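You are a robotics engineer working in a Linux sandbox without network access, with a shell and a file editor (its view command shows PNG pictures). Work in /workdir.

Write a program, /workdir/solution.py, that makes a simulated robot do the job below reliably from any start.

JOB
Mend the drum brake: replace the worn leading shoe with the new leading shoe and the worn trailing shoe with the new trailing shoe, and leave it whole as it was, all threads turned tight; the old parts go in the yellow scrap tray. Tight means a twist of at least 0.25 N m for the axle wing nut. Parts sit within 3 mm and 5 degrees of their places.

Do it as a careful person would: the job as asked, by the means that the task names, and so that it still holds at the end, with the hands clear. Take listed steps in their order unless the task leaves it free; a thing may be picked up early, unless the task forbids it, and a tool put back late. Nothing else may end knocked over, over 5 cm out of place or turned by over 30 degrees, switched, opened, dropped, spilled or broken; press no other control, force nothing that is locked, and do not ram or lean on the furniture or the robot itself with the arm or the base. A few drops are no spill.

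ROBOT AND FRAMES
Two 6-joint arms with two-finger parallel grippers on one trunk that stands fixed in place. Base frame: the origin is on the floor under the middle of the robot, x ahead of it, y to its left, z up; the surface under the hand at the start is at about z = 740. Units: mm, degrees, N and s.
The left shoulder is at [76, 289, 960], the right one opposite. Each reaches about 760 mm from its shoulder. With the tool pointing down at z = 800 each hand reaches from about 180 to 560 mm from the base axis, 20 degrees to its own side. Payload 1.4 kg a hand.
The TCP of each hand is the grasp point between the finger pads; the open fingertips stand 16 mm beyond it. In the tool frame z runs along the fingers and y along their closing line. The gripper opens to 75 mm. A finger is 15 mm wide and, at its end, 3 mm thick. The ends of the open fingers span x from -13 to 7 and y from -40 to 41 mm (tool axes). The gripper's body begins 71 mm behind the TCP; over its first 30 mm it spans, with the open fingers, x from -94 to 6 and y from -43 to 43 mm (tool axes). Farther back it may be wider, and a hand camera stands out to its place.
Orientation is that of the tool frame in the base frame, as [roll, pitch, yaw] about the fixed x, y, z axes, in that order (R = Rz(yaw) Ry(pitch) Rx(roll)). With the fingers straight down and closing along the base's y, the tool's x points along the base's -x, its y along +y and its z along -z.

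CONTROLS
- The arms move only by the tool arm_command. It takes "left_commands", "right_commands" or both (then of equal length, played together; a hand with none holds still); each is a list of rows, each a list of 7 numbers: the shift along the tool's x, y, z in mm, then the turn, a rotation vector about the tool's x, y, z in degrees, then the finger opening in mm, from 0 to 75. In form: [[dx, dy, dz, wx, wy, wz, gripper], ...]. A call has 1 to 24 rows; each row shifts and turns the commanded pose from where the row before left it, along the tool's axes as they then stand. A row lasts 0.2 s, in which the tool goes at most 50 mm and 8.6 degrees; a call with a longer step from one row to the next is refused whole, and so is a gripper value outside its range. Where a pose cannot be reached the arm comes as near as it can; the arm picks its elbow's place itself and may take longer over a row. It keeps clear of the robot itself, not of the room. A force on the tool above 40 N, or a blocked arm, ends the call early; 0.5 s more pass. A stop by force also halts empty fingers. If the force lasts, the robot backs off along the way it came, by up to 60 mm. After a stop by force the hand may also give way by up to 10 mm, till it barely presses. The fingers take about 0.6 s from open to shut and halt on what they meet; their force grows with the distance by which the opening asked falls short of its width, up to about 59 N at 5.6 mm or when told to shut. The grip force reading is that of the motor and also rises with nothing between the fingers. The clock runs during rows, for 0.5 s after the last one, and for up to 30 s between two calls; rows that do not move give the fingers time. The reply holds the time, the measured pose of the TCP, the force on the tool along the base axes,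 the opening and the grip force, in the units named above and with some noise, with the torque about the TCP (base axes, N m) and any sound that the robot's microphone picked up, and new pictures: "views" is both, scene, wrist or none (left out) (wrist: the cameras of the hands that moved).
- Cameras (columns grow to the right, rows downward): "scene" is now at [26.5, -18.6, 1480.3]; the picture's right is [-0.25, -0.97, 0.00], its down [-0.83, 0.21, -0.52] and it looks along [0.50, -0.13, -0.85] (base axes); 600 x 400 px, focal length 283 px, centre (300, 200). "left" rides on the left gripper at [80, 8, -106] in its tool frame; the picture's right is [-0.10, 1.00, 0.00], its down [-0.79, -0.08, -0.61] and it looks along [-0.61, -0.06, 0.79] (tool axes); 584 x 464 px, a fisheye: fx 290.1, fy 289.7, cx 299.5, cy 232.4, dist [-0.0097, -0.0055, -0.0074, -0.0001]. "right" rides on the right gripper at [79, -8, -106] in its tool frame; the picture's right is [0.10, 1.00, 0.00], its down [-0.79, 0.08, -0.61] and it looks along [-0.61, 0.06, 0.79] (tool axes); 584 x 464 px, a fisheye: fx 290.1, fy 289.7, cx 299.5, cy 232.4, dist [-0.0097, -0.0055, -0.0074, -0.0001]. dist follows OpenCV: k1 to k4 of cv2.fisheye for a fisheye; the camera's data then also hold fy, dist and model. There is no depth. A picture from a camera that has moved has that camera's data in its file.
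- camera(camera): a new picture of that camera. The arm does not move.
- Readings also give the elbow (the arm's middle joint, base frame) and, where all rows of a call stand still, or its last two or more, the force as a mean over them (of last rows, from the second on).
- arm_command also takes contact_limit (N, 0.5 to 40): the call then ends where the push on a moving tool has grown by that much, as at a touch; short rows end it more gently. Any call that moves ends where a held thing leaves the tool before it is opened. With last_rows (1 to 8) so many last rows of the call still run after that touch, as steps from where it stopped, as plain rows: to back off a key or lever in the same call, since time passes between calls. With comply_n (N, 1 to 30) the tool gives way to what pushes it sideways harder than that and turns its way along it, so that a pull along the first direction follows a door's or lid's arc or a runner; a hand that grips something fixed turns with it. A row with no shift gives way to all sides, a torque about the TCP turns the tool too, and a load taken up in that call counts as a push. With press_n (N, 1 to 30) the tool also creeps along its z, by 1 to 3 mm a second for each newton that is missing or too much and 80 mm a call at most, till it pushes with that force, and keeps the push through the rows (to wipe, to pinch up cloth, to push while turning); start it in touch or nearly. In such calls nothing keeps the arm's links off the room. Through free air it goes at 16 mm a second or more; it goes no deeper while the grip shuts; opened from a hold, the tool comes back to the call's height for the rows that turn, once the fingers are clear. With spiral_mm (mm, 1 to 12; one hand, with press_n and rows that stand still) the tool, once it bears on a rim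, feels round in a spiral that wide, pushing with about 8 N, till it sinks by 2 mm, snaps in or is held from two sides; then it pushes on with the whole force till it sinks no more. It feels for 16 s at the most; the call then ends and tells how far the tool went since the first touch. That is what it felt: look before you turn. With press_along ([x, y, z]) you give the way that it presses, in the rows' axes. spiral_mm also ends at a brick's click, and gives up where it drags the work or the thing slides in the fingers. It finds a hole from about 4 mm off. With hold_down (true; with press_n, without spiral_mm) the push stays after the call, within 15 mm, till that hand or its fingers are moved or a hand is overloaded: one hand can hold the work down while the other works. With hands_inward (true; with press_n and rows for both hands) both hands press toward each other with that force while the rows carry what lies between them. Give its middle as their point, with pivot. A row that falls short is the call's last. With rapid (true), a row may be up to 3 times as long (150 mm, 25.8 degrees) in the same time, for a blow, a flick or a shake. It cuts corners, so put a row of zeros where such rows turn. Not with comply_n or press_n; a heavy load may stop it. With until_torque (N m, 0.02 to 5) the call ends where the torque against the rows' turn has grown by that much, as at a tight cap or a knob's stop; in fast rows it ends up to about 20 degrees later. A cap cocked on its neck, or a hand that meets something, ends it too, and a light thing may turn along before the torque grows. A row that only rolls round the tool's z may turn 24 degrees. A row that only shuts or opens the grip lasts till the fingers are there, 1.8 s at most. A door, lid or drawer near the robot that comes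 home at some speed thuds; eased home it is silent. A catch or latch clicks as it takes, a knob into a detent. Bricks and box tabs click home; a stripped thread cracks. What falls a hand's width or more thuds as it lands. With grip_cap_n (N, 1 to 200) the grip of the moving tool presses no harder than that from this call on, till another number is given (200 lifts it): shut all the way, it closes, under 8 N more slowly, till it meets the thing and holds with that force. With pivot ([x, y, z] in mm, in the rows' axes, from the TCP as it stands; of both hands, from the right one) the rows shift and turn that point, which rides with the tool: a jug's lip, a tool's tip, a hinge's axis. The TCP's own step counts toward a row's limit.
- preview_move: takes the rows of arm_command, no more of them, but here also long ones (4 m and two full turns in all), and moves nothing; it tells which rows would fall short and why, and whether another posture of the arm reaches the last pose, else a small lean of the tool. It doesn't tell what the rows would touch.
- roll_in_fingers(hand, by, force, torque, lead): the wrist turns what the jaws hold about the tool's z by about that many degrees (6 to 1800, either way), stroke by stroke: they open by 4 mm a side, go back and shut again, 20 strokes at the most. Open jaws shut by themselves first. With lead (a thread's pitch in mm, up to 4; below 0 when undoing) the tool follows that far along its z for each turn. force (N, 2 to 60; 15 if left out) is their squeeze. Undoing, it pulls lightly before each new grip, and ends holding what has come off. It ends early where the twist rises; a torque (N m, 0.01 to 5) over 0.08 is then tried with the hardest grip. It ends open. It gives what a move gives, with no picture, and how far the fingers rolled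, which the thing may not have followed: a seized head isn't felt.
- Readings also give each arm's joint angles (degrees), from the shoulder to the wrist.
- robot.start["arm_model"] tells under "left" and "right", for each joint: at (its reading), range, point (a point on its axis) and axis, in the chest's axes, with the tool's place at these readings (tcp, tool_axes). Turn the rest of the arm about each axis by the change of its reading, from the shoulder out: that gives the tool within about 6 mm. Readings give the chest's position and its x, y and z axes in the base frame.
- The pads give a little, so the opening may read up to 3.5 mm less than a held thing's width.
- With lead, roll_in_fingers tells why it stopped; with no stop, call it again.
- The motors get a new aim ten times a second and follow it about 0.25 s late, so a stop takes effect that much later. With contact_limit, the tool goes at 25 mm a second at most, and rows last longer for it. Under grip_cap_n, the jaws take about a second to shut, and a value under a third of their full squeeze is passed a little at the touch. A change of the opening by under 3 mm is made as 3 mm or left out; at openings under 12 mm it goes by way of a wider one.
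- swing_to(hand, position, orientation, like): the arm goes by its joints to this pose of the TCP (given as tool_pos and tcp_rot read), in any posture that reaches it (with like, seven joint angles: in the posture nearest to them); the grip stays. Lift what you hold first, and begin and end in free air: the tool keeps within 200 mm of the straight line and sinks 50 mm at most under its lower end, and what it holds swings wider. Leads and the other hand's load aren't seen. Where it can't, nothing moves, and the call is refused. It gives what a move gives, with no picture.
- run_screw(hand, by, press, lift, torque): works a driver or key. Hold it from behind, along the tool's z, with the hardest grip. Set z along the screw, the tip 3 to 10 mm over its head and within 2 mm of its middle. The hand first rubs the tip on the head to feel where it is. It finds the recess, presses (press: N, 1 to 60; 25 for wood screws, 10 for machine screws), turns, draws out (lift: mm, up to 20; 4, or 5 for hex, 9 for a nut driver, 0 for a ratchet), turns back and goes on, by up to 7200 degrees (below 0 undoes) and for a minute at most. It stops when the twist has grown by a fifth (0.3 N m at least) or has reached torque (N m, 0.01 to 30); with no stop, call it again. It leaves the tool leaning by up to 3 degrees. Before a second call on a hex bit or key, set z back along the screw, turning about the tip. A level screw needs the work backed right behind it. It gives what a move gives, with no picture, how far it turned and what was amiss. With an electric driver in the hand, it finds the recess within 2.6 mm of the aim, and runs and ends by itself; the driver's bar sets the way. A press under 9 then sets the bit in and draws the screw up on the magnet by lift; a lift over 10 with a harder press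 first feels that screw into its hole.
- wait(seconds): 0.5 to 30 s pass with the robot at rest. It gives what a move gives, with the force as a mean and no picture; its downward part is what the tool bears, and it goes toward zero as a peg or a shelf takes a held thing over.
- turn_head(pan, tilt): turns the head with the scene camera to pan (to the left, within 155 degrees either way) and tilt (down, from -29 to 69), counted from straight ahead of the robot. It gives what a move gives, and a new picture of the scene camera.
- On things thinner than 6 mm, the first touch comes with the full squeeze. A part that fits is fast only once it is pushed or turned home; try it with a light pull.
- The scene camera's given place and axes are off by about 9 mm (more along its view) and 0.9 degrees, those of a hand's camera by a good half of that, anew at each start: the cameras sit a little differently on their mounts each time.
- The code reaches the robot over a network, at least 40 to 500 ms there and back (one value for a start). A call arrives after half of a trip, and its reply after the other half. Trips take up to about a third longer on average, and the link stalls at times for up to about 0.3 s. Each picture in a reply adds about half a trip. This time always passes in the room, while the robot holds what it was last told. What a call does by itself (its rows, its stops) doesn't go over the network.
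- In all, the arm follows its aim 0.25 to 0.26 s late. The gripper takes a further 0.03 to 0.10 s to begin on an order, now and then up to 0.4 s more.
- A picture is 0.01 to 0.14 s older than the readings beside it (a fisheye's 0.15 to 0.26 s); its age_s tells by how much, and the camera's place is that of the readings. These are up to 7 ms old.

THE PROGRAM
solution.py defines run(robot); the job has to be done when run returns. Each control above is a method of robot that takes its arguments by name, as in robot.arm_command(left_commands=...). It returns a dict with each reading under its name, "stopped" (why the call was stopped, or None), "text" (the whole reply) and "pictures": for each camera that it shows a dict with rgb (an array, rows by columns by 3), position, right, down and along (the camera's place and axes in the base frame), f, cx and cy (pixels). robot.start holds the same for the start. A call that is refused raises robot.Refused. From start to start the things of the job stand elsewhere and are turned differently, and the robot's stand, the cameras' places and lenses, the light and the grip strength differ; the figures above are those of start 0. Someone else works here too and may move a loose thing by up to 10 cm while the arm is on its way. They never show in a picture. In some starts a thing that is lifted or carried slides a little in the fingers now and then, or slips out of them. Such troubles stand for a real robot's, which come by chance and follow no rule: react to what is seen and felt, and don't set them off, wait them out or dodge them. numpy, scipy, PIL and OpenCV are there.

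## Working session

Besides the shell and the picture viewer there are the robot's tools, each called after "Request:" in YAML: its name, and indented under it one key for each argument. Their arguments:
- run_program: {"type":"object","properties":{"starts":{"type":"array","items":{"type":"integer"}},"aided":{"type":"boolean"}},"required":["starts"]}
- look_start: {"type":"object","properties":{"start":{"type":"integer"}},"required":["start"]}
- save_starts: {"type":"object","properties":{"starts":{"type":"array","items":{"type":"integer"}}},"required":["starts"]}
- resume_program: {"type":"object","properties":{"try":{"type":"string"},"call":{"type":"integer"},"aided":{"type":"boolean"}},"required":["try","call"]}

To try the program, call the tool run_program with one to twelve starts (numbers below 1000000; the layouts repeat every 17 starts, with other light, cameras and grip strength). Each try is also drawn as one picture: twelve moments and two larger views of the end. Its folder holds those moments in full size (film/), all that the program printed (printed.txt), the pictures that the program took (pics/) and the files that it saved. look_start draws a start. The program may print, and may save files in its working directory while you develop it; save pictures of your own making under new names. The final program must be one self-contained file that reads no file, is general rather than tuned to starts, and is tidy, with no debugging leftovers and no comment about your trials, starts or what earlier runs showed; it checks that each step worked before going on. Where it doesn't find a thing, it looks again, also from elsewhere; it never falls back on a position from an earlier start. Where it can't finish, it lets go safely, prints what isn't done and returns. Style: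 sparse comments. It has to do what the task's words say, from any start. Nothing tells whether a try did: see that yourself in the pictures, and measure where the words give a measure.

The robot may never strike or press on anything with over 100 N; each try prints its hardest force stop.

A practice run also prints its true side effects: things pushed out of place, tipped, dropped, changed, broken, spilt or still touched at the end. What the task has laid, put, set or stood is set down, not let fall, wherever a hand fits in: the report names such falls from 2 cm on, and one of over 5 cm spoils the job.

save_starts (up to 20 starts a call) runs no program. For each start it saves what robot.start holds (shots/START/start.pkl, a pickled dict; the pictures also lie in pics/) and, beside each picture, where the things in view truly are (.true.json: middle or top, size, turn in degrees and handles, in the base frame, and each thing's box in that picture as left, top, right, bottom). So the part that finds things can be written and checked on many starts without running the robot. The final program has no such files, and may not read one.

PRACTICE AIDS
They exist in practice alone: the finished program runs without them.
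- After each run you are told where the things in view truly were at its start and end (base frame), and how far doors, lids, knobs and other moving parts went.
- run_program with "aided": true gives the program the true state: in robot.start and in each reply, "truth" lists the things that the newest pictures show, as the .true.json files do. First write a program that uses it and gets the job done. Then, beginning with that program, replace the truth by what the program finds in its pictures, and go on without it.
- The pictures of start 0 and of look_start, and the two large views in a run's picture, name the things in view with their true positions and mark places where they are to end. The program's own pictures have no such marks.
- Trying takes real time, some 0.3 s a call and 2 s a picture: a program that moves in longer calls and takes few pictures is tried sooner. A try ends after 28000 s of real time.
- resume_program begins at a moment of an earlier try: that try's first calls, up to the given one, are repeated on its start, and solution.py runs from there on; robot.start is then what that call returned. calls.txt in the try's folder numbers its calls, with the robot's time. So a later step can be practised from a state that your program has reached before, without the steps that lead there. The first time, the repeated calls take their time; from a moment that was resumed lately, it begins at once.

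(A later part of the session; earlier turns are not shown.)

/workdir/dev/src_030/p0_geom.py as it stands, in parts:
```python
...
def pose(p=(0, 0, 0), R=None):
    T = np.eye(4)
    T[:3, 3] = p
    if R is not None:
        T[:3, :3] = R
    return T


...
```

```bash
cd /workdir; cat > dev/sum.sh <<'E'
#!/bin/bash
# short digest of a run's printed.txt
for d in "$@"; do echo "=== $d $(grep -E ' cal ' $d/printed.txt | awk '{printf "%s ",$3}')"; grep -E "STEP|!!|MISHAP|FAILED|MISS|NOTHELD|NONE|height|stray|place [^0]|place 0 [^0]|seat|slide|Trace|Error|search .*@[0-9]{3}" $d/printed.txt | grep -v "torque grew" | sed "s/arm_command {'stopped': 'stopped in//; s/; the commanded pose.*//; s/, approached as far as the arm can//; s/^\(STEP [0-9]*\) .*@\([0-9]*\).*/\1@\2/; s/ @[0-9]*$//" | cut -c1-130 | sed 's/^ *//' | uniq | head -${N:-70} | tr '\n' ';' | sed 's/  */ /g; s/\[ /[/g; s/height /h/g; s/slide /sl/g; s/STEP /|/g'; echo; awk '/ sup /{for(i=1;i<=NF;i++) if($i=="sup" && $(i+1)<0.6) printf "%s:%s %s %s %s; ", $1,$3,$4,$(i+1),$NF}' $d/printed.txt; echo; done
E
bash dev/sum.sh runs/030_start{206,209,211,212,214,216,217,218,219,220}; N=16 bash dev/sum.sh runs/030_start{210,215}
```

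```text
=== runs/030_start206 0.87 0.84 0.96 0.96 
|0@0;|1@22;|2@174;sl[-0.5 0.2 0.4 0.1 0. 0.2];|3@202;sl[-3.9 -0.4 -2.8 -0.7 -1.9 0.4];MISHAP the spring has slid in the fingers;|4@226;sl[-2.5 0.1 -1.3 -0.3 -0.4 -1.4];|5@260;sl[-2.8 0.6 -2.1 1.2 -0.6 -2.7];sl[-2.7 0.6 -2.2 0.9 -0.5 -2.7];h[-0. 0.5 9.8] 0.24;h[0.2 -0.3 0.5] 0.59;seat [0.2 -0.1 45. 0.1 -0. -0.2];|6@300;sl[-1.5 -0.4 -2.1 -1.3 -0.3 -1.2];|7@331;sl[-2.4 -0.4 -2.2 0.6 -0.7 2. ];sl[-2.5 -0.4 -2. 0.3 -0.6 2. ];h[-0.7 0.3 11.9] 0.32;h[-0.4 0.3 0.7] 0.34;seat [-0.1 0. 45.5 -0.3 -0.2 0.3];|8@371;sl[1.4 0.3 0.7 0.4 0.2 0.1];sl[0.5 0.1 2.5 1. -1.7 0.8];h[0.7 0.2 9.1] 0.05;h[0.8 -0.2 9.3] 0.54;h[-0.2 0.3 5.6] 1.03;h[-0.4 -0.2 4.9] 1.45;seat [-0.1 -0.2 50. 0.3 0.1 0.1];|9@415;sl[-0.6 0.1 -0.1 0.2 0.2 0.1];sl[-0.6 0.2 -0.2 0.2 0.1 0.1];h[-1.1 0.7 58.9] 0.86;h[-0.1 0.1 -0.8] 0.28;seat [-0.4 0.1 37.2 -0. 0.2 -0.4];|10@456;sl[1.2 0.6 0.2 -0.5 2.2 0.2];sl[1.7 0.8 -0.8 -2.5 1. 0.4];h[-0.2 -0.3 7.4] 0.14;h[-0.9 -1.8 -0.8] 1.23;h[0.4 -0.5 -0.3] 0.97;seat [0.6 0. 106.2 0. -0.3 1.8];|11@499;|12@643;

=== runs/030_start209 0.94 0.93 0.94 0.94 
|0@0;|1@22;|2@171;sl[1.1 0.1 0.9 0.1 0.7 0.1];|3@193;sl[-4.3 -0.4 -1.4 0.6 -0.1 0.3];MISHAP the spring has slid in the fingers;|4@216;sl[-1.2 0.2 -2.2 -0.2 -0.2 -0.2];|5@250;sl[-2. 0.3 -2.5 0.2 -0.4 -1.6];sl[-1.9 0.3 -2.5 0.2 -0.4 -1.8];h[-0.2 -0.1 13.1] 0.27;h[0.5 -0.7 0.8] 0.62;seat [0.3 -0.1 45. -0. -0.1 -0.1];|6@286;sl[-0.6 -0.2 -2.9 -0.2 -0.1 0.2];|7@317;sl[-0.9 -0.4 -2. -0.2 -0.2 -0.1];sl[-1. -0.4 -1.9 -0.5 -0.3 -0.2];h[-0.5 0.9 13. ] 0.2;h[-0.1 0.5 0.6] 0.27;seat [-0. 0. 45.4 -0.2 -0.4 0.2];|8@360;sl[1.1 -0.1 -0.5 -0.2 0.3 -0.7];sl[0.9 -0.2 0.3 -0.1 -1.5 -0.7];h[-1.1 0.2 6.2] 0.16;h[-0.1 -0.6 3.1] 0.97;seat [-1. -0.4 50.8 -0.6 -0.3 -0.1];|9@397;sl[-1. 0.1 -0.8 0.4 0. 0.2];sl[-1.1 0.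 -0.6 0.4 0.3 0.4];h[-1.5 0.8 60.1] 0.51;h[-0.3 -0.3 0.1] 0.11;seat [-0.1 -0.1 37.1 -0.1 -0. -0.6];|10@434;sl[0.1 0.5 0.2 -0.5 0.7 -0.8];sl[0. 0.4 -0.1 -3.2 0.2 0.4];h[-1.2 0.2 2.5] 0.37;h[0.1 -0.7 0.7] 0.29;seat [0.1 0.1 106.4 -1.2 -0.6 -2.2];|11@473;|12@626;

=== runs/030_start211 0.87 0.87 0.97 0.95 
|0@0;|1@22;place 0 -180 19.88 61.3;|2@172;sl[0.9 -0.1 -0. -0.3 0.5 -0.3];|3@194;sl[-4. -0. -2.7 0.2 -0.1 0.5];MISHAP the spring has slid in the fingers;|4@224;sl[-1.1 -0.1 -3.3 -0.1 0.5 -0.7];|5@255;sl[-2. 0.6 -1.7 1.4 -0.6 0.5];sl[-1.7 0.5 -2.2 1.5 -0.4 0.7];h[-1.1 0.1 7.6] 0.32;h[-0.4 -0. 1.2] 0.59;seat [0. 0. 45.4 0.2 0.1 -0.2];|6@297;sl[-0.6 -0.2 -3.9 0.2 0.2 0.5];|7@325;sl[-2.9 -0.4 -1.7 -0.4 -0.7 2. ];sl[-2.9 -0.2 -2.1 -1. -0.7 2.1];h[-0.6 0.7 13.1] 0.31;h[-0.4 0.3 0.9] 0.49;seat [-0.1 0. 45.5 -0.4 0.1 0.2];|8@373;sl[-1.5 -0.2 0.5 -0.8 0.8 0.3];sl[-1.7 0.1 1.8 -0.3 -2.5 -0.3];h[-1.5 -1. 5.9] 0.27;h[-0.5 0.1 4.5] 1.17;seat [-0.2 0.3 50.2 -0.2 -0. -0.2];|9@419;sl[0.3 -0.2 -0.2 -0.3 -0.1 -0.2];sl[0.2 -0.2 -0.1 -0.2 0.1 -0.3];h[-1.5 -1.9 62.5] 0.53;h[0. -0.1 0. ] 0.1;seat [0. -0.1 37.1 -0.1 -0.1 0.1];|10@461;sl[1. -1.2 -2.2 4.4 -9. -1.2];sl[2.3 -1.1 -2.3 6.2 -13. -1.7];place 0 -180 33.63 60.19;MISHAP the nut has slid in the fingers;sl[-1.2 -0.7 -0.2 2.3 0. 1. ];sl[3. -0.7 -6.8 -0.4 1.2 0.8];place 0 -180 18.84 60.82;MISHAP the nut has slid in the fingers;sl[0.9 -1.1 -0.9 1.6 2.7 0.9];sl[1.4 -0.5 -0.9 -0.1 4.8 0.1];h[0.6 -0.9 6.4] 0.2;h[1.2 -0.2 6.3] 0.38;h[0.8 0.7 5.8] 0.66;h[-0.5 0.3 6.9] 2.9;MISHAP the nut does not go in;sl[5.5 -1.3 -2. 3.6 -9.2 -0.6];place 0 -180 29.44 60.49;MISHAP the nut has slid in the fingers;sl[-1.6 -1. -0.9 1.3 1.7 0.7];sl[-1. -0.4 -2.5 -0.4 0.6 0.7];h[1. -0.5 7.3] 0.14;h[1.9 0.4 7.3] 0.48;h[2. 0.8 7.4] 0.55;h[1.2 1.5 7.2] 0.93;h[-0.4 0.2 -2.6]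 1.28;h[-1.9 -0.6 -2.4] 0.82;seat [0.1 0.4 105.4 0.2 -0.1 -113.2];|11@615;|12@761;
115:held nut 0.53 @480; 166:meas nut 0.58 @667; 
=== runs/030_start212 0.78 0.75 0.92 0.94 
|0@0;|1@22;31 l MISS nut sup 0.56 sh 1.00 d [-1.5 -1.1 -8.9 -0.4 1.1 -5.5] at [343. 230. 0.] [0. 0. -13.9];search nut [338.2 229.4 730.2 -2.1 1.1 -12.2] 13s;search nut NONE 10s;search nut [330.1 318. 727.3 0.9 -3.9 168.8] 14s;search nut [334.7 317.9 727.3 -1.7 -0.4 169.6] 9s;|2@187;sl[0.3 0.3 -0.5 0.1 0.2 0.1];|3@213;sl[-4.3 -0.1 -1.8 1.4 -0.4 0.3];MISHAP the spring has slid in the fingers;|4@241;sl[-3.5 0.2 -1.4 -0.8 -0.5 -3.1];|5@276;sl[-1.2 0.4 -2.3 -0.7 0.1 -0.4];sl[-1.3 0.6 -2.3 -0.5 0.2 -0.8];h[0.1 -0.6 13.7] 0.1;h[0.5 -0.4 0.3] 0.9;seat [0.4 -0.3 44.8 0.4 0.2 -0.4];|6@314;sl[-0.4 -0.4 -3.1 -0.6 0. -0.5];|7@349;sl[-0.8 -0.3 -2.5 -0.9 -0.2 -0.3];sl[-0.8 -0.3 -2.4 -1.2 -0.2 -0.2];h[-0.4 0. 10.5] 0.28;h[0. -0.1 -0. ] 0.49;seat [0.1 -0.1 45.1 -0.2 -0.1 0. ];|8@389;sl[-0.9 0.2 -0.6 0.4 0. -0.4];sl[-1. -0.1 0.3 0.1 -2.3 -0.3];h[-1. -0.3 6.5] 0.25;h[0.2 -0.2 2.1] 2.13;seat [0.2 -0.1 49.5 -0. 0.1 0.6];|9@430;sl[0.1 0.2 -0.9 0.1 0.4 0.2];sl[0. 0.3 -0.8 0.2 0.3 0.1];h[-1.8 1.2 61.4] 0.51;h[-0.4 0.2 -0.3] 0.2;seat [-0.3 0.1 37.2 0. 0.2 -0.1];|10@474;place 0 -180 20.72 -103.89;stray 32 [336.5 323.9 756.4 127.6 105.8 -22.5] 20.0 -100.63;place 0 -180 20.58 -103.19;MISHAP the nut does not lie right;sl[0.5 0.3 1.3 0.8 2. -0.8];sl[0.8 0.7 0.9 -2.1 1.1 -0.5];h[0.3 0.7 2.6] 0.34;h[1. 0.8 2.3] 0.74;seat [0.1 0.1 106.5 -0.3 0.9 -176.9];|11@544;|12@692;
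31:MISS nut 0.56 @173; 
=== runs/030_start214 0.96 0.96 0.87 0.88 
|0@0;|1@22;|2@171;sl[1.9 0.3 2.8 -0.1 0.6 -0. ];|3@197;sl[-4.5 -0. -1.6 0.3 -0.7 0.1];MISHAP the spring has slid in the fingers;|4@221;sl[-2.1 0.3 -2. 0.4 -0.2 -1.1];|5@257;sl[-1.4 0.5 -2. 0.7 -0.3 -0.5];sl[-1.4 0.4 -1.8 0.8 -0.2 -0.3];h[-0.9 0. 12.3] 0.26;h[-0.2 -0.3 1. ] 0.52;seat [-0. 0. 45.3 -0.1 -0.1 -0.3];|6@293;sl[-4.1 -0. -4.2 -0.1 -0.4 0.8];|7@329;sl[0.2 -0.4 -2.8 -0.9 -0.5 -1. ];sl[0.2 -0.3 -2.4 -1.2 -0.4 -1.2];h[-1.2 0.4 16.3] 0.12;h[-0.4 0.5 10.3] 0.93;h[-0.3 0.1 1.1] 1.12;seat [0. -0.1 45.6 -0.6 -0.4 0.1];|8@374;sl[-0.2 0.1 0.4 0.4 0.1 -0.1];sl[-0.5 -0.2 1.2 -0. -2.2 -0.1];h[-0.7 -0.5 8.3] 0.16;h[-0.9 -0.5 4.7] 0.6;h[-0.5 -0.5 4.1] 0.99;seat [-0.4 -0.2 50.3 -0.7 -0. -0.2];|9@413;sl[0.7 0.3 -0.4 0.2 -0.2 0.5];sl[0.6 0.4 -0.4 0.2 -0.1 0.5];h[-1.6 0.8 61.2] 0.89;h[-0.5 0. 0.1] 0.13;seat [-0.3 0.1 37.2 -0. 0.1 -0.2];|10@448;sl[1.6 1.2 -5.8 -2.7 4.9 0.8];MISHAP the nut has slid in the fingers;sl[-1.3 0.1 -0.3 0.3 1.1 0.3];sl[-1.3 0.3 -0.4 -0.1 -0.1 -1.1];h[-1. 0.3 3.5] 0.31;h[0.2 -1.2 -0.3] 3.24;seat [-0.2 0.1 106.7 -0.5 -0.6 -2.6];|11@519;|12@665;
95:held spring 0.59 @408; 124:held nut 0.57 @504; 
=== runs/030_start216 0.92 0.91 0.85 0.9 
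|0@0;|1@22;|2@167;sl[0. 0.1 0. 0.3 0.3 0.9];|3@191;sl[-4.3 -0.4 -1.5 1. 0.7 0.4];MISHAP the spring has slid in the fingers;|4@215;sl[-1.8 0.2 -2.5 -0. -0.4 -0.9];|5@245;sl[-1.3 0.4 -2.1 0.6 -0.1 -0.5];sl[-1.4 0.4 -2. 0.3 -0.2 -0.7];h[-0.4 -0.3 15.4] 0.17;h[0.2 -0.6 6.1] 3.31;seat [0.8 -0.8 44.2 0.5 0.2 -0.4];|6@288;sl[-3.4 -0.3 -2.1 2. -0.7 3.8];|7@321;sl[-0.8 -0.4 -2.5 -0.8 -0.5 -0.4];sl[-0.8 -0.4 -2.2 -1.1 -0.4 -0.4];h[-0.6 -0.2 14. ] 0.27;h[0.5 -0.1 0.1] 0.25;seat [0.4 -0.1 44.7 0.3 -0.4 0.4];|8@363;sl[0.7 -0. -0. 0.4 0.1 -0.8];sl[0.3 -0.1 0.8 0.1 -1.6 0.3];h[-1.1 0.9 4.8] 0.06;h[0.8 -0.5 2.7] 1.63;seat [-0.3 -0.1 49.8 0. -0.1 0. ];|9@411;sl[0.3 0.2 -0.4 0.1 0.1 0.3];sl[0.2 0.1 -0.4 -0.1 0.2 0.3];h[-2.9 2.1 57.9] 1.11;h[0.1 -0.1 -0.1] 0.94;seat [0.2 -0.1 37. -0. -0.2 4.2];|10@453;sl[0.7 -0. 0.1 1.3 1.5 0.1];sl[0.9 0.1 -0.4 0.8 1.3 -0.1];h[-0.7 0.5 2.8] 0.19;h[-0.6 -0.4 -0. ] 1.9;seat [0.4 -0.3 105.7 -0.2 -0.5 -9. ];|11@494;|12@648;

=== runs/030_start217 0.91 0.92 0.78 0.82 
|0@0;|1@22;|2@198;sl[-1.4 0.2 -0.8 0.1 0. 0. ];|3@225;sl[-4.8 -0.2 -1.1 1. -0.8 0.6];!! call 245 arm_command {'left hand out of reach': 'row 2 (row 2: the arm would meet the other arm; short by 6.0 mm and 0.0 degr;!! call 246 arm_command {'left hand out of reach': 'row 1 (row 1: the arm would meet the other arm; short by 32.0 mm and 2.0 deg;!! call 247 arm_command {'left hand out of reach': 'row 1 (row 1: the arm would meet the other arm; short by 33.0 mm and 2.0 deg;!! call 248 arm_command {'left hand out of reach': 'row 1 (row 1: the arm would meet the other arm; short by 32.0 mm and 2.0 deg;!! call 249 arm_command {'left hand out of reach': 'row 1 (row 1: the arm would meet the other arm; short by 31.0 mm and 2.0 deg;!! call 250 arm_command {'left hand out of reach': 'row 1 (row 1: the arm would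 meet the other arm; short by 35.0 mm and 2.0 deg;!! call 251 arm_command {'left hand out of reach': 'row 1 (row 1: the arm would meet the other arm; short by 34.0 mm and 2.0 deg;MISHAP the left hand is held up;|4@267;sl[-1.2 0.1 -2.7 0. 0.4 -0.7];|5@303;sl[-1.1 0.6 -2.5 0.5 -0.4 -0.2];sl[-1.3 0.6 -2.3 0.5 -0.4 -0.1];h[-0.4 0.6 13.6] 0.3;h[0.1 -0.3 1.7] 1.85;seat [0.1 -0.1 45.2 0.2 0.1 -0.4];|6@344;sl[-1.1 -0.2 -2.7 -0.2 0.2 0.3];|7@376;sl[-0.4 -0.2 -2.6 -1.2 -0.4 -0.7];sl[-0.5 -0.2 -2.4 -1.6 -0.2 -0.6];h[-1.1 -0.1 12.1] 0.05;h[-0.3 -0.2 0.8] 0.66;seat [-0.1 -0.1 45.9 -0.9 -0.4 0.1];|8@424;sl[-3. -0.1 -1.2 -0.8 0.1 -1.1];sl[-2.7 -0.3 -0.6 -0.8 -2.8 -0.1];h[-1.3 1.4 7.4] 0.4;h[-0.7 0.8 5.5] 0.62;h[0.5 0.7 0.8] 3.64;seat [-0.6 -0.4 50.6 0.3 0.4 0.3];|9@471;sl[-0.1 0.2 -1.1 0.2 -0. 0.2];sl[-0.2 0.2 -0.9 0.2 -0. 0.2];h[-1. 0.5 57.2] 0.61;h[-0.3 -0.1 0. ] 0.22;seat [-0.3 0.1 37.1 0. 0.2 -0.3];|10@515;sl[0.8 -0.1 -0.2 -0. 0. 1.1];sl[0.3 0.2 0.4 -1.1 -0.5 -0.8];h[1. 0.5 10.2] 0.24;h[-0.3 1.4 10.2] 0.82;h[0.3 0.1 10. ] 1.0;h[1.5 0.9 10. ] 1.23;h[2. 0.4 10.1] 1.02;MISHAP the nut does not go in;sl[0.4 0.4 0.3 -2.7 -2.2 0.5];sl[0.3 0.2 0.5 -2.2 -2.2 0.4];h[-2.2 -0.5 1.7] 0.86;h[-2.6 -0.9 2.1] 0.08;seat [0.2 0.1 106.4 0.3 -0.5 1. ];|11@587;|12@732;
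94:held spring 0.55 @453; 96:held spring 0.58 @466; 138:meas nut 0.55 @610; 150:meas nut 0.56 @696; 
=== runs/030_start218 0.9 0.92 0.8 0.82 
|0@0;|1@22;place 0 -180 19.11 -19.73;|2@177;sl[-0.4 0.2 0.3 -0.1 0.4 0.4];|3@200;sl[-3.9 -0.1 -2.8 -0.8 -0.6 -0.5];MISHAP the spring has slid in the fingers;|4@229;sl[-2.2 0. -2.4 -0.3 -0.3 -2.2];|5@260;sl[-1.1 0.5 -2.3 0.2 -0.4 -1.2];sl[-0.8 0.5 -2.6 0.1 -0.1 -1.2];h[-0.3 -0.4 15.3] 0.12;h[0.1 -0.4 0.5] 0.49;seat [0. -0. 45.3 0.3 0.2 -0.2];|6@303;!! call 315 row 11 (right hand): the held thing left the tool;MISHAP stopped in row 11 (right hand): the held thing left the tool;66 r NOTHELD worn trailing shoe sup 0.35 sh 0.94 d [-11. -6.6 -3.9 -5.6 14.1 -0. ] at [474.2 29.7 76.5] [0.7 -0.5 -0.7;seat [-0. 2.1 55. -5.8 -4.1 -1.9];sl[-2.3 -0.4 -2.5 -0. 2.2 2.4];|7@352;sl[-0.2 -0.3 -3.1 -0.8 -0.2 -0.6];sl[-0.1 -0.3 -2.7 -1. 0. -0.7];h[-1. 0.5 13. ] 0.43;h[-0. 0.3 1.2] 0.32;seat [-0. 0.2 46. -0.5 -0.3 0.1];|8@389;sl[-0.6 0.1 0.1 0.7 0.5 -0.7];sl[-0.5 -0.3 1.1 -0. -2.8 0. ];h[0.4 -1. 9.6] 0.2;h[-1.1 0.9 4.9] 0.8;h[-0.6 0.1 3.8] 2.68;seat [0.3 -0. 50. -0.5 -0.5 0.4];|9@428;105 l MISS drum sup 0.06 sh 1.01 d [0.4 0.6 -0.3 0. 0. 0. ] at [298.7 -62.9 0.2] [0. 0.2 -23.4];search drum [263.4 -134.2 740. 0.1 0.3 -23.8] 4s;MISHAP the drum was not where it had been;sl[-0.8 0.2 0.3 0.1 -0.1 0.4];sl[-1. 0.2 0.4 0.2 0.3 0.6];h[-2.3 1.4 61. ] 0.73;h[-0.4 0.3 0.1] 0.33;seat [-0.3 0.2 37.2 -0. 0. -0.2];|10@480;sl[-0.6 0.7 0.9 -0.8 0. -0.1];sl[-1.3 0.8 1.8 -2.8 -0. 0.6];h[1.6 0.3 1.9] 0.6;h[1.3 1.1 2.1] 0.56;seat [0.5 0.1 106.3 -1.3 0.6 177.6];|11@518;|12@669;
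66:NOTHELD worn 0.35 @317; 98:held spring 0.58 @415; 105:MISS drum 0.06 @435; 125:held nut 0.54 @500; 
=== runs/030_start219 0.96 0.98 0.92 0.93 
|0@0;|1@22;place 0 -180 20.54 61.75;|2@176;sl[0.6 -0.2 0.7 0.1 0.3 0.1];|3@199;sl[-5.4 0. -0. -0.4 -0.7 0.3];MISHAP the spring has slid in the fingers;|4@224;sl[-0.2 0.3 -2.4 0.9 -0.4 0.6];|5@252;sl[-1.2 0.6 -2.7 1.3 -0.6 -0.6];sl[-1.3 0.6 -2.5 1.3 -0.4 -0.7];h[-0.3 0.4 12.1] 0.26;h[-0.2 0. 1.5] 0.81;seat [0.1 -0.1 45. -0.3 0. -0.5];|6@295;sl[-2. -0.2 -1.9 0.5 -0.2 1.6];|7@323;sl[-1.5 -0.2 -2.7 0. -0.7 0.4];sl[-1.4 -0.2 -2.6 -0.5 -0.5 0.3];h[-0.9 0. 12.1] 0.33;h[0.1 0.3 2.2] 1.65;seat [0.1 0. 45.6 -0.5 -0.3 0.3];|8@363;sl[-0.7 -0.1 0.6 -0.4 0.1 0.6];sl[-0.7 0.2 1.3 0.1 -2.1 -0.1];h[-0.4 -0.3 5.3] 0.3;h[-0.6 0.4 3.7] 1.07;seat [-0. 0.1 50.2 -0.2 -0.6 -0.6];|9@404;sl[0.8 -0.3 0.7 -0.1 0.3 -0.3];sl[0.7 -0.2 1. 0.2 0.3 -0.1];h[-2.3 -1.2 61.8] 0.6;h[-0. 0.2 -0.5] 0.11;seat [-0.1 -0. 37.1 0. 0.1 0.2];|10@445;sl[-1.8 -0.4 -3.3 -2.3 -0.2 2.3];sl[-1.9 -0.1 -3.1 -0. -0.2 0.6];h[1.8 -0.7 -0.1] 0.7;h[1.4 0.2 -0. ] 0.55;seat [-0.4 0.1 106.2 -0.5 1.4 -124.9];|11@489;|12@635;

=== runs/030_start220 0.94 0.91 0.99 0.99 
|0@0;|1@22;|2@185;sl[-0.1 0.1 -0.3 0.3 0. 0.1];|3@213;sl[-4. -0.2 -0.9 -0.1 -0.3 -0.4];MISHAP the spring has slid in the fingers;|4@245;sl[-3.2 -0.2 -2.3 -0.7 -0.1 -3.4];|5@280;sl[-3.3 0.5 -1.6 0.4 -2.2 -3.9];sl[-3.2 0.5 -1.7 0.3 -2.2 -4. ];h[0.7 1.3 11.3] 0.46;h[0.1 -0.2 0.6] 0.38;seat [0.5 -0.2 44.8 0.1 -0.1 -0.4];|6@328;sl[-0.9 -0.4 -3.3 -0.8 -0.6 -1.1];|7@358;sl[-2.4 -0.4 -1.7 0.5 -0.5 2. ];sl[-2.4 -0.4 -1.7 0.2 -0.5 1.9];h[-0.6 0. 10.7] 0.51;h[-0.1 0.1 0.1] 0.41;seat [0.2 -0.1 45.1 -0.2 -0.3 0.2];|8@397;MISHAP the grip on the spring is wrong;88 l MISS spring sup 0.02 sh 1.00 d [0.4 -0.3 0.3 -0. -0. -0. ] at [283.4 -110.5 7.6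] [5.6 11.1 -61.2];search spring [299.9 -116.5 747.3 10.5 9. -105.1] 7s;search spring [301.1 -116.1 747.7 9.6 8.9 -105.1] 7s;MISHAP the spring was not where it had been;sl[-0.2 -0.2 0.2 -0.4 0.6 -1.9];sl[0.2 -0.1 1.3 0.5 -2.6 -0.4];h[-1. 0.2 5.2] 0.38;h[-0.2 -0.1 3.7] 2.76;seat [0.1 0.1 49.7 -0.3 -0.3 -0.7];|9@464;sl[0.1 0.1 -0.2 -0.2 0. 0.2];sl[-0. 0.1 -0.1 -0.1 0. 0.3];h[-0.5 0.3 61. ] 0.4;h[-0.6 -0.2 -0.5] 0.56;seat [-0.3 0.1 37.1 0. 0.1 -0.5];|10@503;sl[-0.8 0.1 0.3 -1.9 0. 1.1];sl[-0.8 0.7 -0.4 -3.4 -1.3 -0.1];h[-0.6 -0.7 1.3] 0.37;h[-1. -1.7 1.8] 2.54;seat [0.6 -0.2 106.3 -1.3 -0.7 0.7];|11@550;|12@698;
88:MISS spring 0.02 @416; 99:held spring 0.58 @459; 
=== runs/030_start210 0.84 0.84 0.84 0.86 
|0@0;|1@22;|2@175;sl[-1.2 0.2 1. 0.1 0.1 0.1];|3@199;sl[-3.8 -0.1 -2.7 -1.6 0.8 -0.7];!! call 215 arm_command {'left hand out of reach': 'row 1 (row 1: the arm would meet the other arm; short by 10.0 mm and 0.0 deg;!! call 216 arm_command {'left hand out of reach': 'row 1 (row 1: the arm would meet the other arm; short by 27.0 mm and 1.0 deg;!! call 217 arm_command {'left hand out of reach': 'row 1 (row 1: the arm would meet the other arm; short by 28.0 mm and 1.0 deg;!! call 218 arm_command {'left hand out of reach': 'row 1 (row 1: the arm would meet the other arm; short by 28.0 mm and 1.0 deg;!! call 219 arm_command {'left hand out of reach': 'row 1 (row 1: the arm would meet the other arm; short by 28.0 mm and 1.0 deg;!! call 220 arm_command {'left hand out of reach': 'row 1 (row 1: the arm would meet the other arm; short by 28.0 mm and 1.0 deg;!! call 221 arm_command {'left hand out of reach': 'row 1 (row 1: the arm would meet the other arm; short by 29.0 mm and 1.0 deg;MISHAP the left hand is held up;!! call 225 arm_command {'left hand out of reach': 'row 2 (row 2: the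 arm would meet the other arm; short by 20.0 mm and 0.0 deg;!! call 226 arm_command {'left hand out of reach': 'row 1 (row 1: the arm would meet the other arm; short by 29.0 mm and 0.0 deg;

=== runs/030_start215 0.9 0.92 0.94 0.99 
|0@0;|1@22;|2@178;sl[0.5 0.2 -0.1 0.3 0.2 0.1];|3@200;sl[-4.6 -0.3 -1.5 0.9 0.8 0.6];!! call 216 arm_command {'left hand out of reach': 'row 1 (row 1: the arm would meet the other arm; short by 8.0 mm and 0.0 degr;!! call 217 arm_command {'left hand out of reach': 'row 1 (row 1: the arm would meet the other arm; short by 30.0 mm and 0.0 deg;!! call 218 arm_command {'left hand out of reach': 'row 1 (row 1: the arm would meet the other arm; short by 30.0 mm and 0.0 deg;!! call 219 arm_command {'left hand out of reach': 'row 1 (row 1: the arm would meet the other arm; short by 28.0 mm and 0.0 deg;!! call 220 arm_command {'left hand out of reach': 'row 1 (row 1: the arm would meet the other arm; short by 31.0 mm and 0.0 deg;!! call 221 arm_command {'left hand out of reach': 'row 1 (row 1: the arm would meet the other arm; short by 29.0 mm and 0.0 deg;!! call 222 arm_command {'left hand out of reach': 'row 1 (row 1: the arm would meet the other arm; short by 29.0 mm and 0.0 deg;MISHAP the left hand is held up;!! call 226 arm_command {'left hand out of reach': 'row 1 (row 1: the arm would meet the other arm; short by 12.0 mm and 0.0 deg;!! call 227 arm_command {'left hand out of reach': 'row 1 (row 1: the arm would meet the other arm; short by 28.0 mm and 1.0 deg;
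```

```bash
cd /workdir; wc -l src/*; cat dev/build.sh; cat dev/ed.py; cat src/p4_robot.py
```

```text
  165 src/p0_geom.py
  145 src/p1_shape.py
  112 src/p2_models.py
  189 src/p3_vision.py
  254 src/p4_robot.py
  607 src/p5_task.py
 1472 total
#!/bin/bash
# build.sh [experiment file]
cd /workdir; cat src/p[0-9]*.py > solution.py
if [ -n "$1" ]; then cat dev/debug.py "$1" >> solution.py; fi
python3 -c "import ast;ast.parse(open('/workdir/solution.py').read())"
def sub(path, old, new, n=1):
    s=open(path).read()
    assert s.count(old)==n, (path, old, s.count(old))
    open(path,'w').write(s.replace(old,new))
def cut(path, a, b, new):
    s=open(path).read()
    i=s.index(a); j=s.index(b,i)
    open(path,'w').write(s[:i]+new+s[j:])
G,S,M,V,R,T=['/workdir/src/'+f for f in ('p0_geom.py','p1_shape.py','p2_models.py','p3_vision.py','p4_robot.py','p5_task.py')]
D='/workdir/dev/debug.py'
# ---------------------------------------------------------------- what is known of arms and things

class Belief:
    """Kalman filter over the arms' errors and the places of the things on the table."""

    def __init__(self):
        self.x, self.P = np.zeros(0), np.zeros((0, 0))

    def add(self, sigma):
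        index = len(self.x) + np.arange(len(sigma))
        self.x = np.r_[self.x, np.zeros(len(sigma))]
        self.P = np.pad(self.P, (0, len(sigma)))
        self.loosen(index, sigma)
        return index

    def loosen(self, index, sigma):
        self.P[index, index] += np.square(sigma)

    def slope(self, predict, index):
        M, J = predict(), np.zeros((6, len(self.x)))
        for i in index:
            self.x[i] += 0.01
            J[:, i] = between(M, predict()) / 0.01
            self.x[i] -= 0.01
        return J

    def update(self, predict, J, fit):
        S = J @ self.P @ J.T
        gain = self.P @ J.T @ np.linalg.inv(S)
        for _ in range(4):
            self.x += gain @ between(predict(), fit.pose)
        self.P -= gain @ (S - np.linalg.inv(np.linalg.inv(S) + fit.info)) @ gain.T


class Thing:
    """Lies on the table, or sits in a host, where it belongs within some play of its home."""

    rests = (np.eye(4),)  # the ways it can lie, the right one first
    period = 360  # the turn after which it looks the same
    twin = None  # a shape that it may be mistaken for
    play = ()  # across, in height, in tilt and in turn
    holds = ()  # point, closing line and width of the pinches that can move it
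    topple = 30  # the most tilt from which it falls back into its right rest
    weight, squeeze = 0.0, 200
    slide = 6  # how far from the intended grasp it may be held

    def __init__(self, belief, name, shape, radius, height=0.0, **traits):
        self.belief, self.name, self.shape, self.radius = belief, name, shape, radius
        vars(self).update(traits)
        self.home = self.seat = pose([0, 0, height])
        self.index = belief.add(np.zeros(6))
        self.origin = self.host = self.spot = None

    def put(self, T, across, height=0.5, tilt=0.2, turn=3.0):
        self.origin, self.host = T, None
        self.belief.x[self.index] = 0
        self.belief.P[self.index] = self.belief.P[:, self.index] = 0
        self.belief.loosen(self.index, [across, across, height, tilt, tilt, turn])

    @property
    def pose(self):
        return self.host.pose @ self.seat if self.host else nudged(self.origin, self.belief.x[self.index])

    @property
    def seated(self):
        return bool(self.host) and all(norm(off) < play for off, play in zip(np.split(between(self.home, self.seat), [2, 3, 5]), self.play))


class Hand:
    def __init__(self, robot, side, belief):
        self.robot, self.side, self.belief = robot, side, belief
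        self.sign = 1 if side == 'left' else -1
        self.base = np.array([60, 300 * self.sign, 0]) + robot.start['chest position']
        self.index = belief.add([0.8, 1.3, 1.5, 2.5, 2, 2.5, 3, 3, 3, 0.5, 0.5, 0.5])
        self.reading = None
        self.note(robot.start)
        self.grip = self.opening = 75
        self.aim, self.trim = self.angles, np.zeros(6)
        self.load, self.held, self.in_hand = 0.0, None, None
        self.picture = Picture(robot.start['pictures'][side])
        self.mount = inv(self.reading) @ self.picture.place

    def note(self, reply):
        R = Rotation.from_euler('xyz', reply[self.side + '_tcp_rot'], degrees=True).as_matrix()
        T = pose(reply[self.side + '_tool_pos'], R)
        if self.reading is not None:
            way = between(self.reading, T)
            far = norm(way[:3]) + 2 * norm(way[3:])
            self.belief.loosen(self.index[6:], np.sqrt(0.1 + far / 100) * np.array([1, 1, 1, 0.2, 0.2, 0.2]))
        self.reading = T
        self.angles = arm_angles(self.base, T)[0]
        self.width = reply[self.side + '_gripper_width']
        self.twist = reply[self.side + '_moment'][2]
        return reply

    def true_pose(self, angles):
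        e = self.belief.x[self.index]
        return shifted(arm_pose(self.base, angles + e[:6]), e[6:9]) @ pose(R=rot(*e[9:]))

    @property
    def pose(self):
        return self.true_pose(self.angles) @ inv(arm_pose(self.base, self.angles)) @ self.reading

    def reading_for(self, T):
        guess = T
        for _ in range(4):
            angles = arm_angles(self.base, guess)[0]
            guess = T @ inv(self.true_pose(angles)) @ arm_pose(self.base, angles)
        return guess

    def slack(self, T):
        return arm_slack(self.base, self.reading_for(T))

    def eased(self, T, margin=5):
        """T, leant toward the shoulder just enough to be within reach."""
        axis = np.r_[polar(1, bearing(T[:3, 3] - self.base) - 90), 0]
        for tilt in range(45):
            leant = turned(T, rot(*axis * tilt), T[:3, 3])
            if self.slack(leant) >= margin:
                return leant
        return T

    def angles_for(self, T):
        return arm_angles(self.base, self.reading_for(T))[0]

    def viewpoint(self, point, distance):
        """A pose from which the camera sees a point clear of the fingers."""
        ray = apply(self.mount, [0, *polar(distance, 110)])
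        views = [tool(point, bearing(point - self.base), lean) @ pose(-ray) for lean in range(6, 40, 2)]
        return max(views, key=lambda T: min(self.slack(T), 5))

    def drive(self, aims, **options):
        """Command joint angles in turn; tells whether a stop on torque came first."""
        poses = [arm_pose(self.base, self.aim)]
        for q in aims:
            poses += stages(poses[-1], arm_pose(self.base, q), *((140, 25) if options.get('rapid') else (45, 8.2)))
        rows = [[*map(float, between(A, B)), float(self.grip)] for A, B in zip(poses, poses[1:])]
        self.aim = aims[-1]
        for i in range(0, len(rows), 24):
            reply = self.note(self.robot.arm_command(**{self.side + '_commands': rows[i:i + 24]}, **options))
            why = reply['stopped']
            if why or any('out of reach' in key for key in reply):
                self.aim, self.trim = self.angles, np.zeros(6)
                if why and not ('until_torque' in options and 'torque' in why):
                    raise Mishap(why)
                return bool(why)
        return False

    def follow(self, path, step=30.0, turn=7.5, push=(0, 0, 0), **options):
        """Go through true poses in straight legs, aiming ahead by what friction, load and push take."""
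        poses = [self.pose]
        for goal in path:
            poses += stages(poses[-1], goal, step, turn)
        qs = np.array([self.angles] + [self.angles_for(T) for T in poses[1:]])
        force = np.add(push, [0, 0, self.load])
        aims = [q + self.trim + arm_yield(self.base, q, force, np.zeros(3)) for q in qs[1:]]
        lead = np.clip(25 * np.diff(qs, axis=0), -0.7 * DRAG, 0.7 * DRAG)
        quiver = aims[-1] + np.outer([1, -1, 0], [0.02, 0, 0, 0, 0, 0])
        return self.drive([*(aims + lead), *quiver], **options)

    def go(self, *path, within=None, leeway=20, **options):
        self.follow(path, **options)
        for _ in range(6 if within else 0):
            if norm(between(self.pose, path[-1]) * [1, 1, 0.5, 0.5, 0.5, 0.5]) < within:
                break
            trim = self.trim + 0.35 * (self.angles_for(path[-1]) - self.angles)
            shift = between(arm_pose(self.base, self.angles), arm_pose(self.base, self.angles + trim))[:3]
            self.trim = trim / max(1, abs(trim).max() / 3, norm(shift) / 12)
            self.follow(path[-1:], **options)
        if norm(between(self.pose, path[-1])[:3]) > leeway:
            self.trim = np.zeros(6)
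            raise Mishap('the %s hand is held up' % self.side)

    def travel(self, goal):
        """Rise above everything on the table, and cross to a goal or to the place over it."""
        level, here = TABLE + 139 + (0.55 * self.held.radius if self.held else 0), self.pose
        top, over = (raised(T, max(0, level - apply(T, hand_points(0))[:, 2].min())) for T in (here, goal))
        ends = self.eased(top), self.eased(over)
        line = stages(*ends, 40, 7.5)
        joints = np.linspace(*map(self.angles_for, ends), len(line) + 1)[1:]
        way = stages(here, top, 30, 7.5) + [pose(T[:3, 3], self.true_pose(q)[:3, :3]) for T, q in zip(line, joints)]
        self.aim, self.trim = self.aim - self.trim, np.zeros(6)
        self.go(*[self.eased(T) for T in way], step=45, leeway=40)
        drift = self.angles + arm_yield(self.base, self.angles, [0, 0, self.load], np.zeros(3)) - self.aim
        self.aim = self.aim + drift - 0.8 * np.clip(drift, -DRAG, DRAG)

    def withdraw(self):
        self.travel(tool([335, 290 * self.sign, 1000], 0))

    def set_grip(self, opening, force=None):
        self.grip = opening
        self.drive([self.aim], **({} if force is None else {'grip_cap_n': force}))
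        return self.width

    def snap(self):
        self.note(self.robot.wait(seconds=0.5))
        return Picture(self.robot.camera(camera=self.side)['pictures'][self.side])

    def calibrate(self, pics):
        """Find how the camera sits on its mount from the outline of the open fingers."""
        shape, prior = finger_shape(self.width), inv(self.mount)
        shape.solids = []
        P, _, _, n = pics[0].edges(shape, prior)
        axis = np.arange(-13, 13.1, 1.3)
        shifts = np.stack(np.meshgrid(axis, axis, axis), -1).reshape(-1, 1, 3)
        uv = pics[0].project(apply(prior, P + shifts))
        score = 0
        for pic in pics:
            light = cv2.GaussianBlur(pic.channels[..., 0], (0, 0), 1.2)
            score = score + np.clip(pic.sample(light, uv - n) - pic.sample(light, uv + n), -2, 8).sum(1)
        fit = Fit(pics, shape, prior @ pose(shifts[score.argmax(), 0]), prior, np.diag([16, 16, 16, 0.05, 0.05, 0.05]),
                  reaches=(3, 3, 2, 2))
        self.mount = inv(fit.pose)
        return fit.support

    @property
    def camera(self):
        return self.pose @ self.mount

    def blockers(self, *things):
        """What may hide things from the camera: the fingers, what they hold, and the things given."""
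        others = [(finger_shape(self.width), inv(self.mount))]
        others += [(self.held.shape, inv(self.mount) @ self.in_hand)] if self.held else []
        return others + [(thing.shape, inv(self.camera) @ thing.pose) for thing in things]

    def locate(self, thing, pic, hiding=()):
        """Fit a resting thing near its expected place, and learn from it."""
        def predict():
            return inv(self.camera) @ thing.pose

        prior, J = predict(), self.belief.slope(predict, np.r_[self.index, thing.index])
        spread = J @ self.belief.P @ J.T
        radius = np.clip(2 * np.sqrt(np.trace(spread[:3, :3])) * pic.f[0] / norm(prior[:3, 3]), 8, 60)
        count = min(int(np.sqrt(spread[5, 5]) / 2), 4)
        tries = variants(prior, range(-4 * count, 4 * count + 1, 4), (0.94, 0.97, 1, 1.03, 1.06) if radius > 20 else (1,))
        fit = best_fit(pic, thing.shape, prior, spread, self.blockers(*hiding), radius, tries)
        if fit.support > SURE:
            self.belief.update(predict, J, fit)
        return fit.support > SURE

    def inspect(self, pic, others=()):
        """Fit the held thing; tells whether it is still there."""
        eye, shape, others = inv(self.mount), self.held.shape, self.blockers()[:1] + list(others)
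        prior = eye @ self.in_hand
        fit = best_fit(pic, shape, prior, np.diag([4, 4, 4, 25, 25, 25]), others, 10, [prior])
        if fit.support < 0.65:
            swung = [eye @ turned(self.in_hand, rot(y=a), [0, 0, 10]) for a in range(-40, 41, 4)]
            slid = best_fit(pic, shape, prior, np.diag([64, 64, 64, 400, 400, 400]), others, 24, swung)
            fit = slid if slid.support > max(fit.support + 0.1, 0.55) else fit
        if fit.support > 0.45:
            self.in_hand = self.mount @ fit.pose
        return fit.support > 0.45
```

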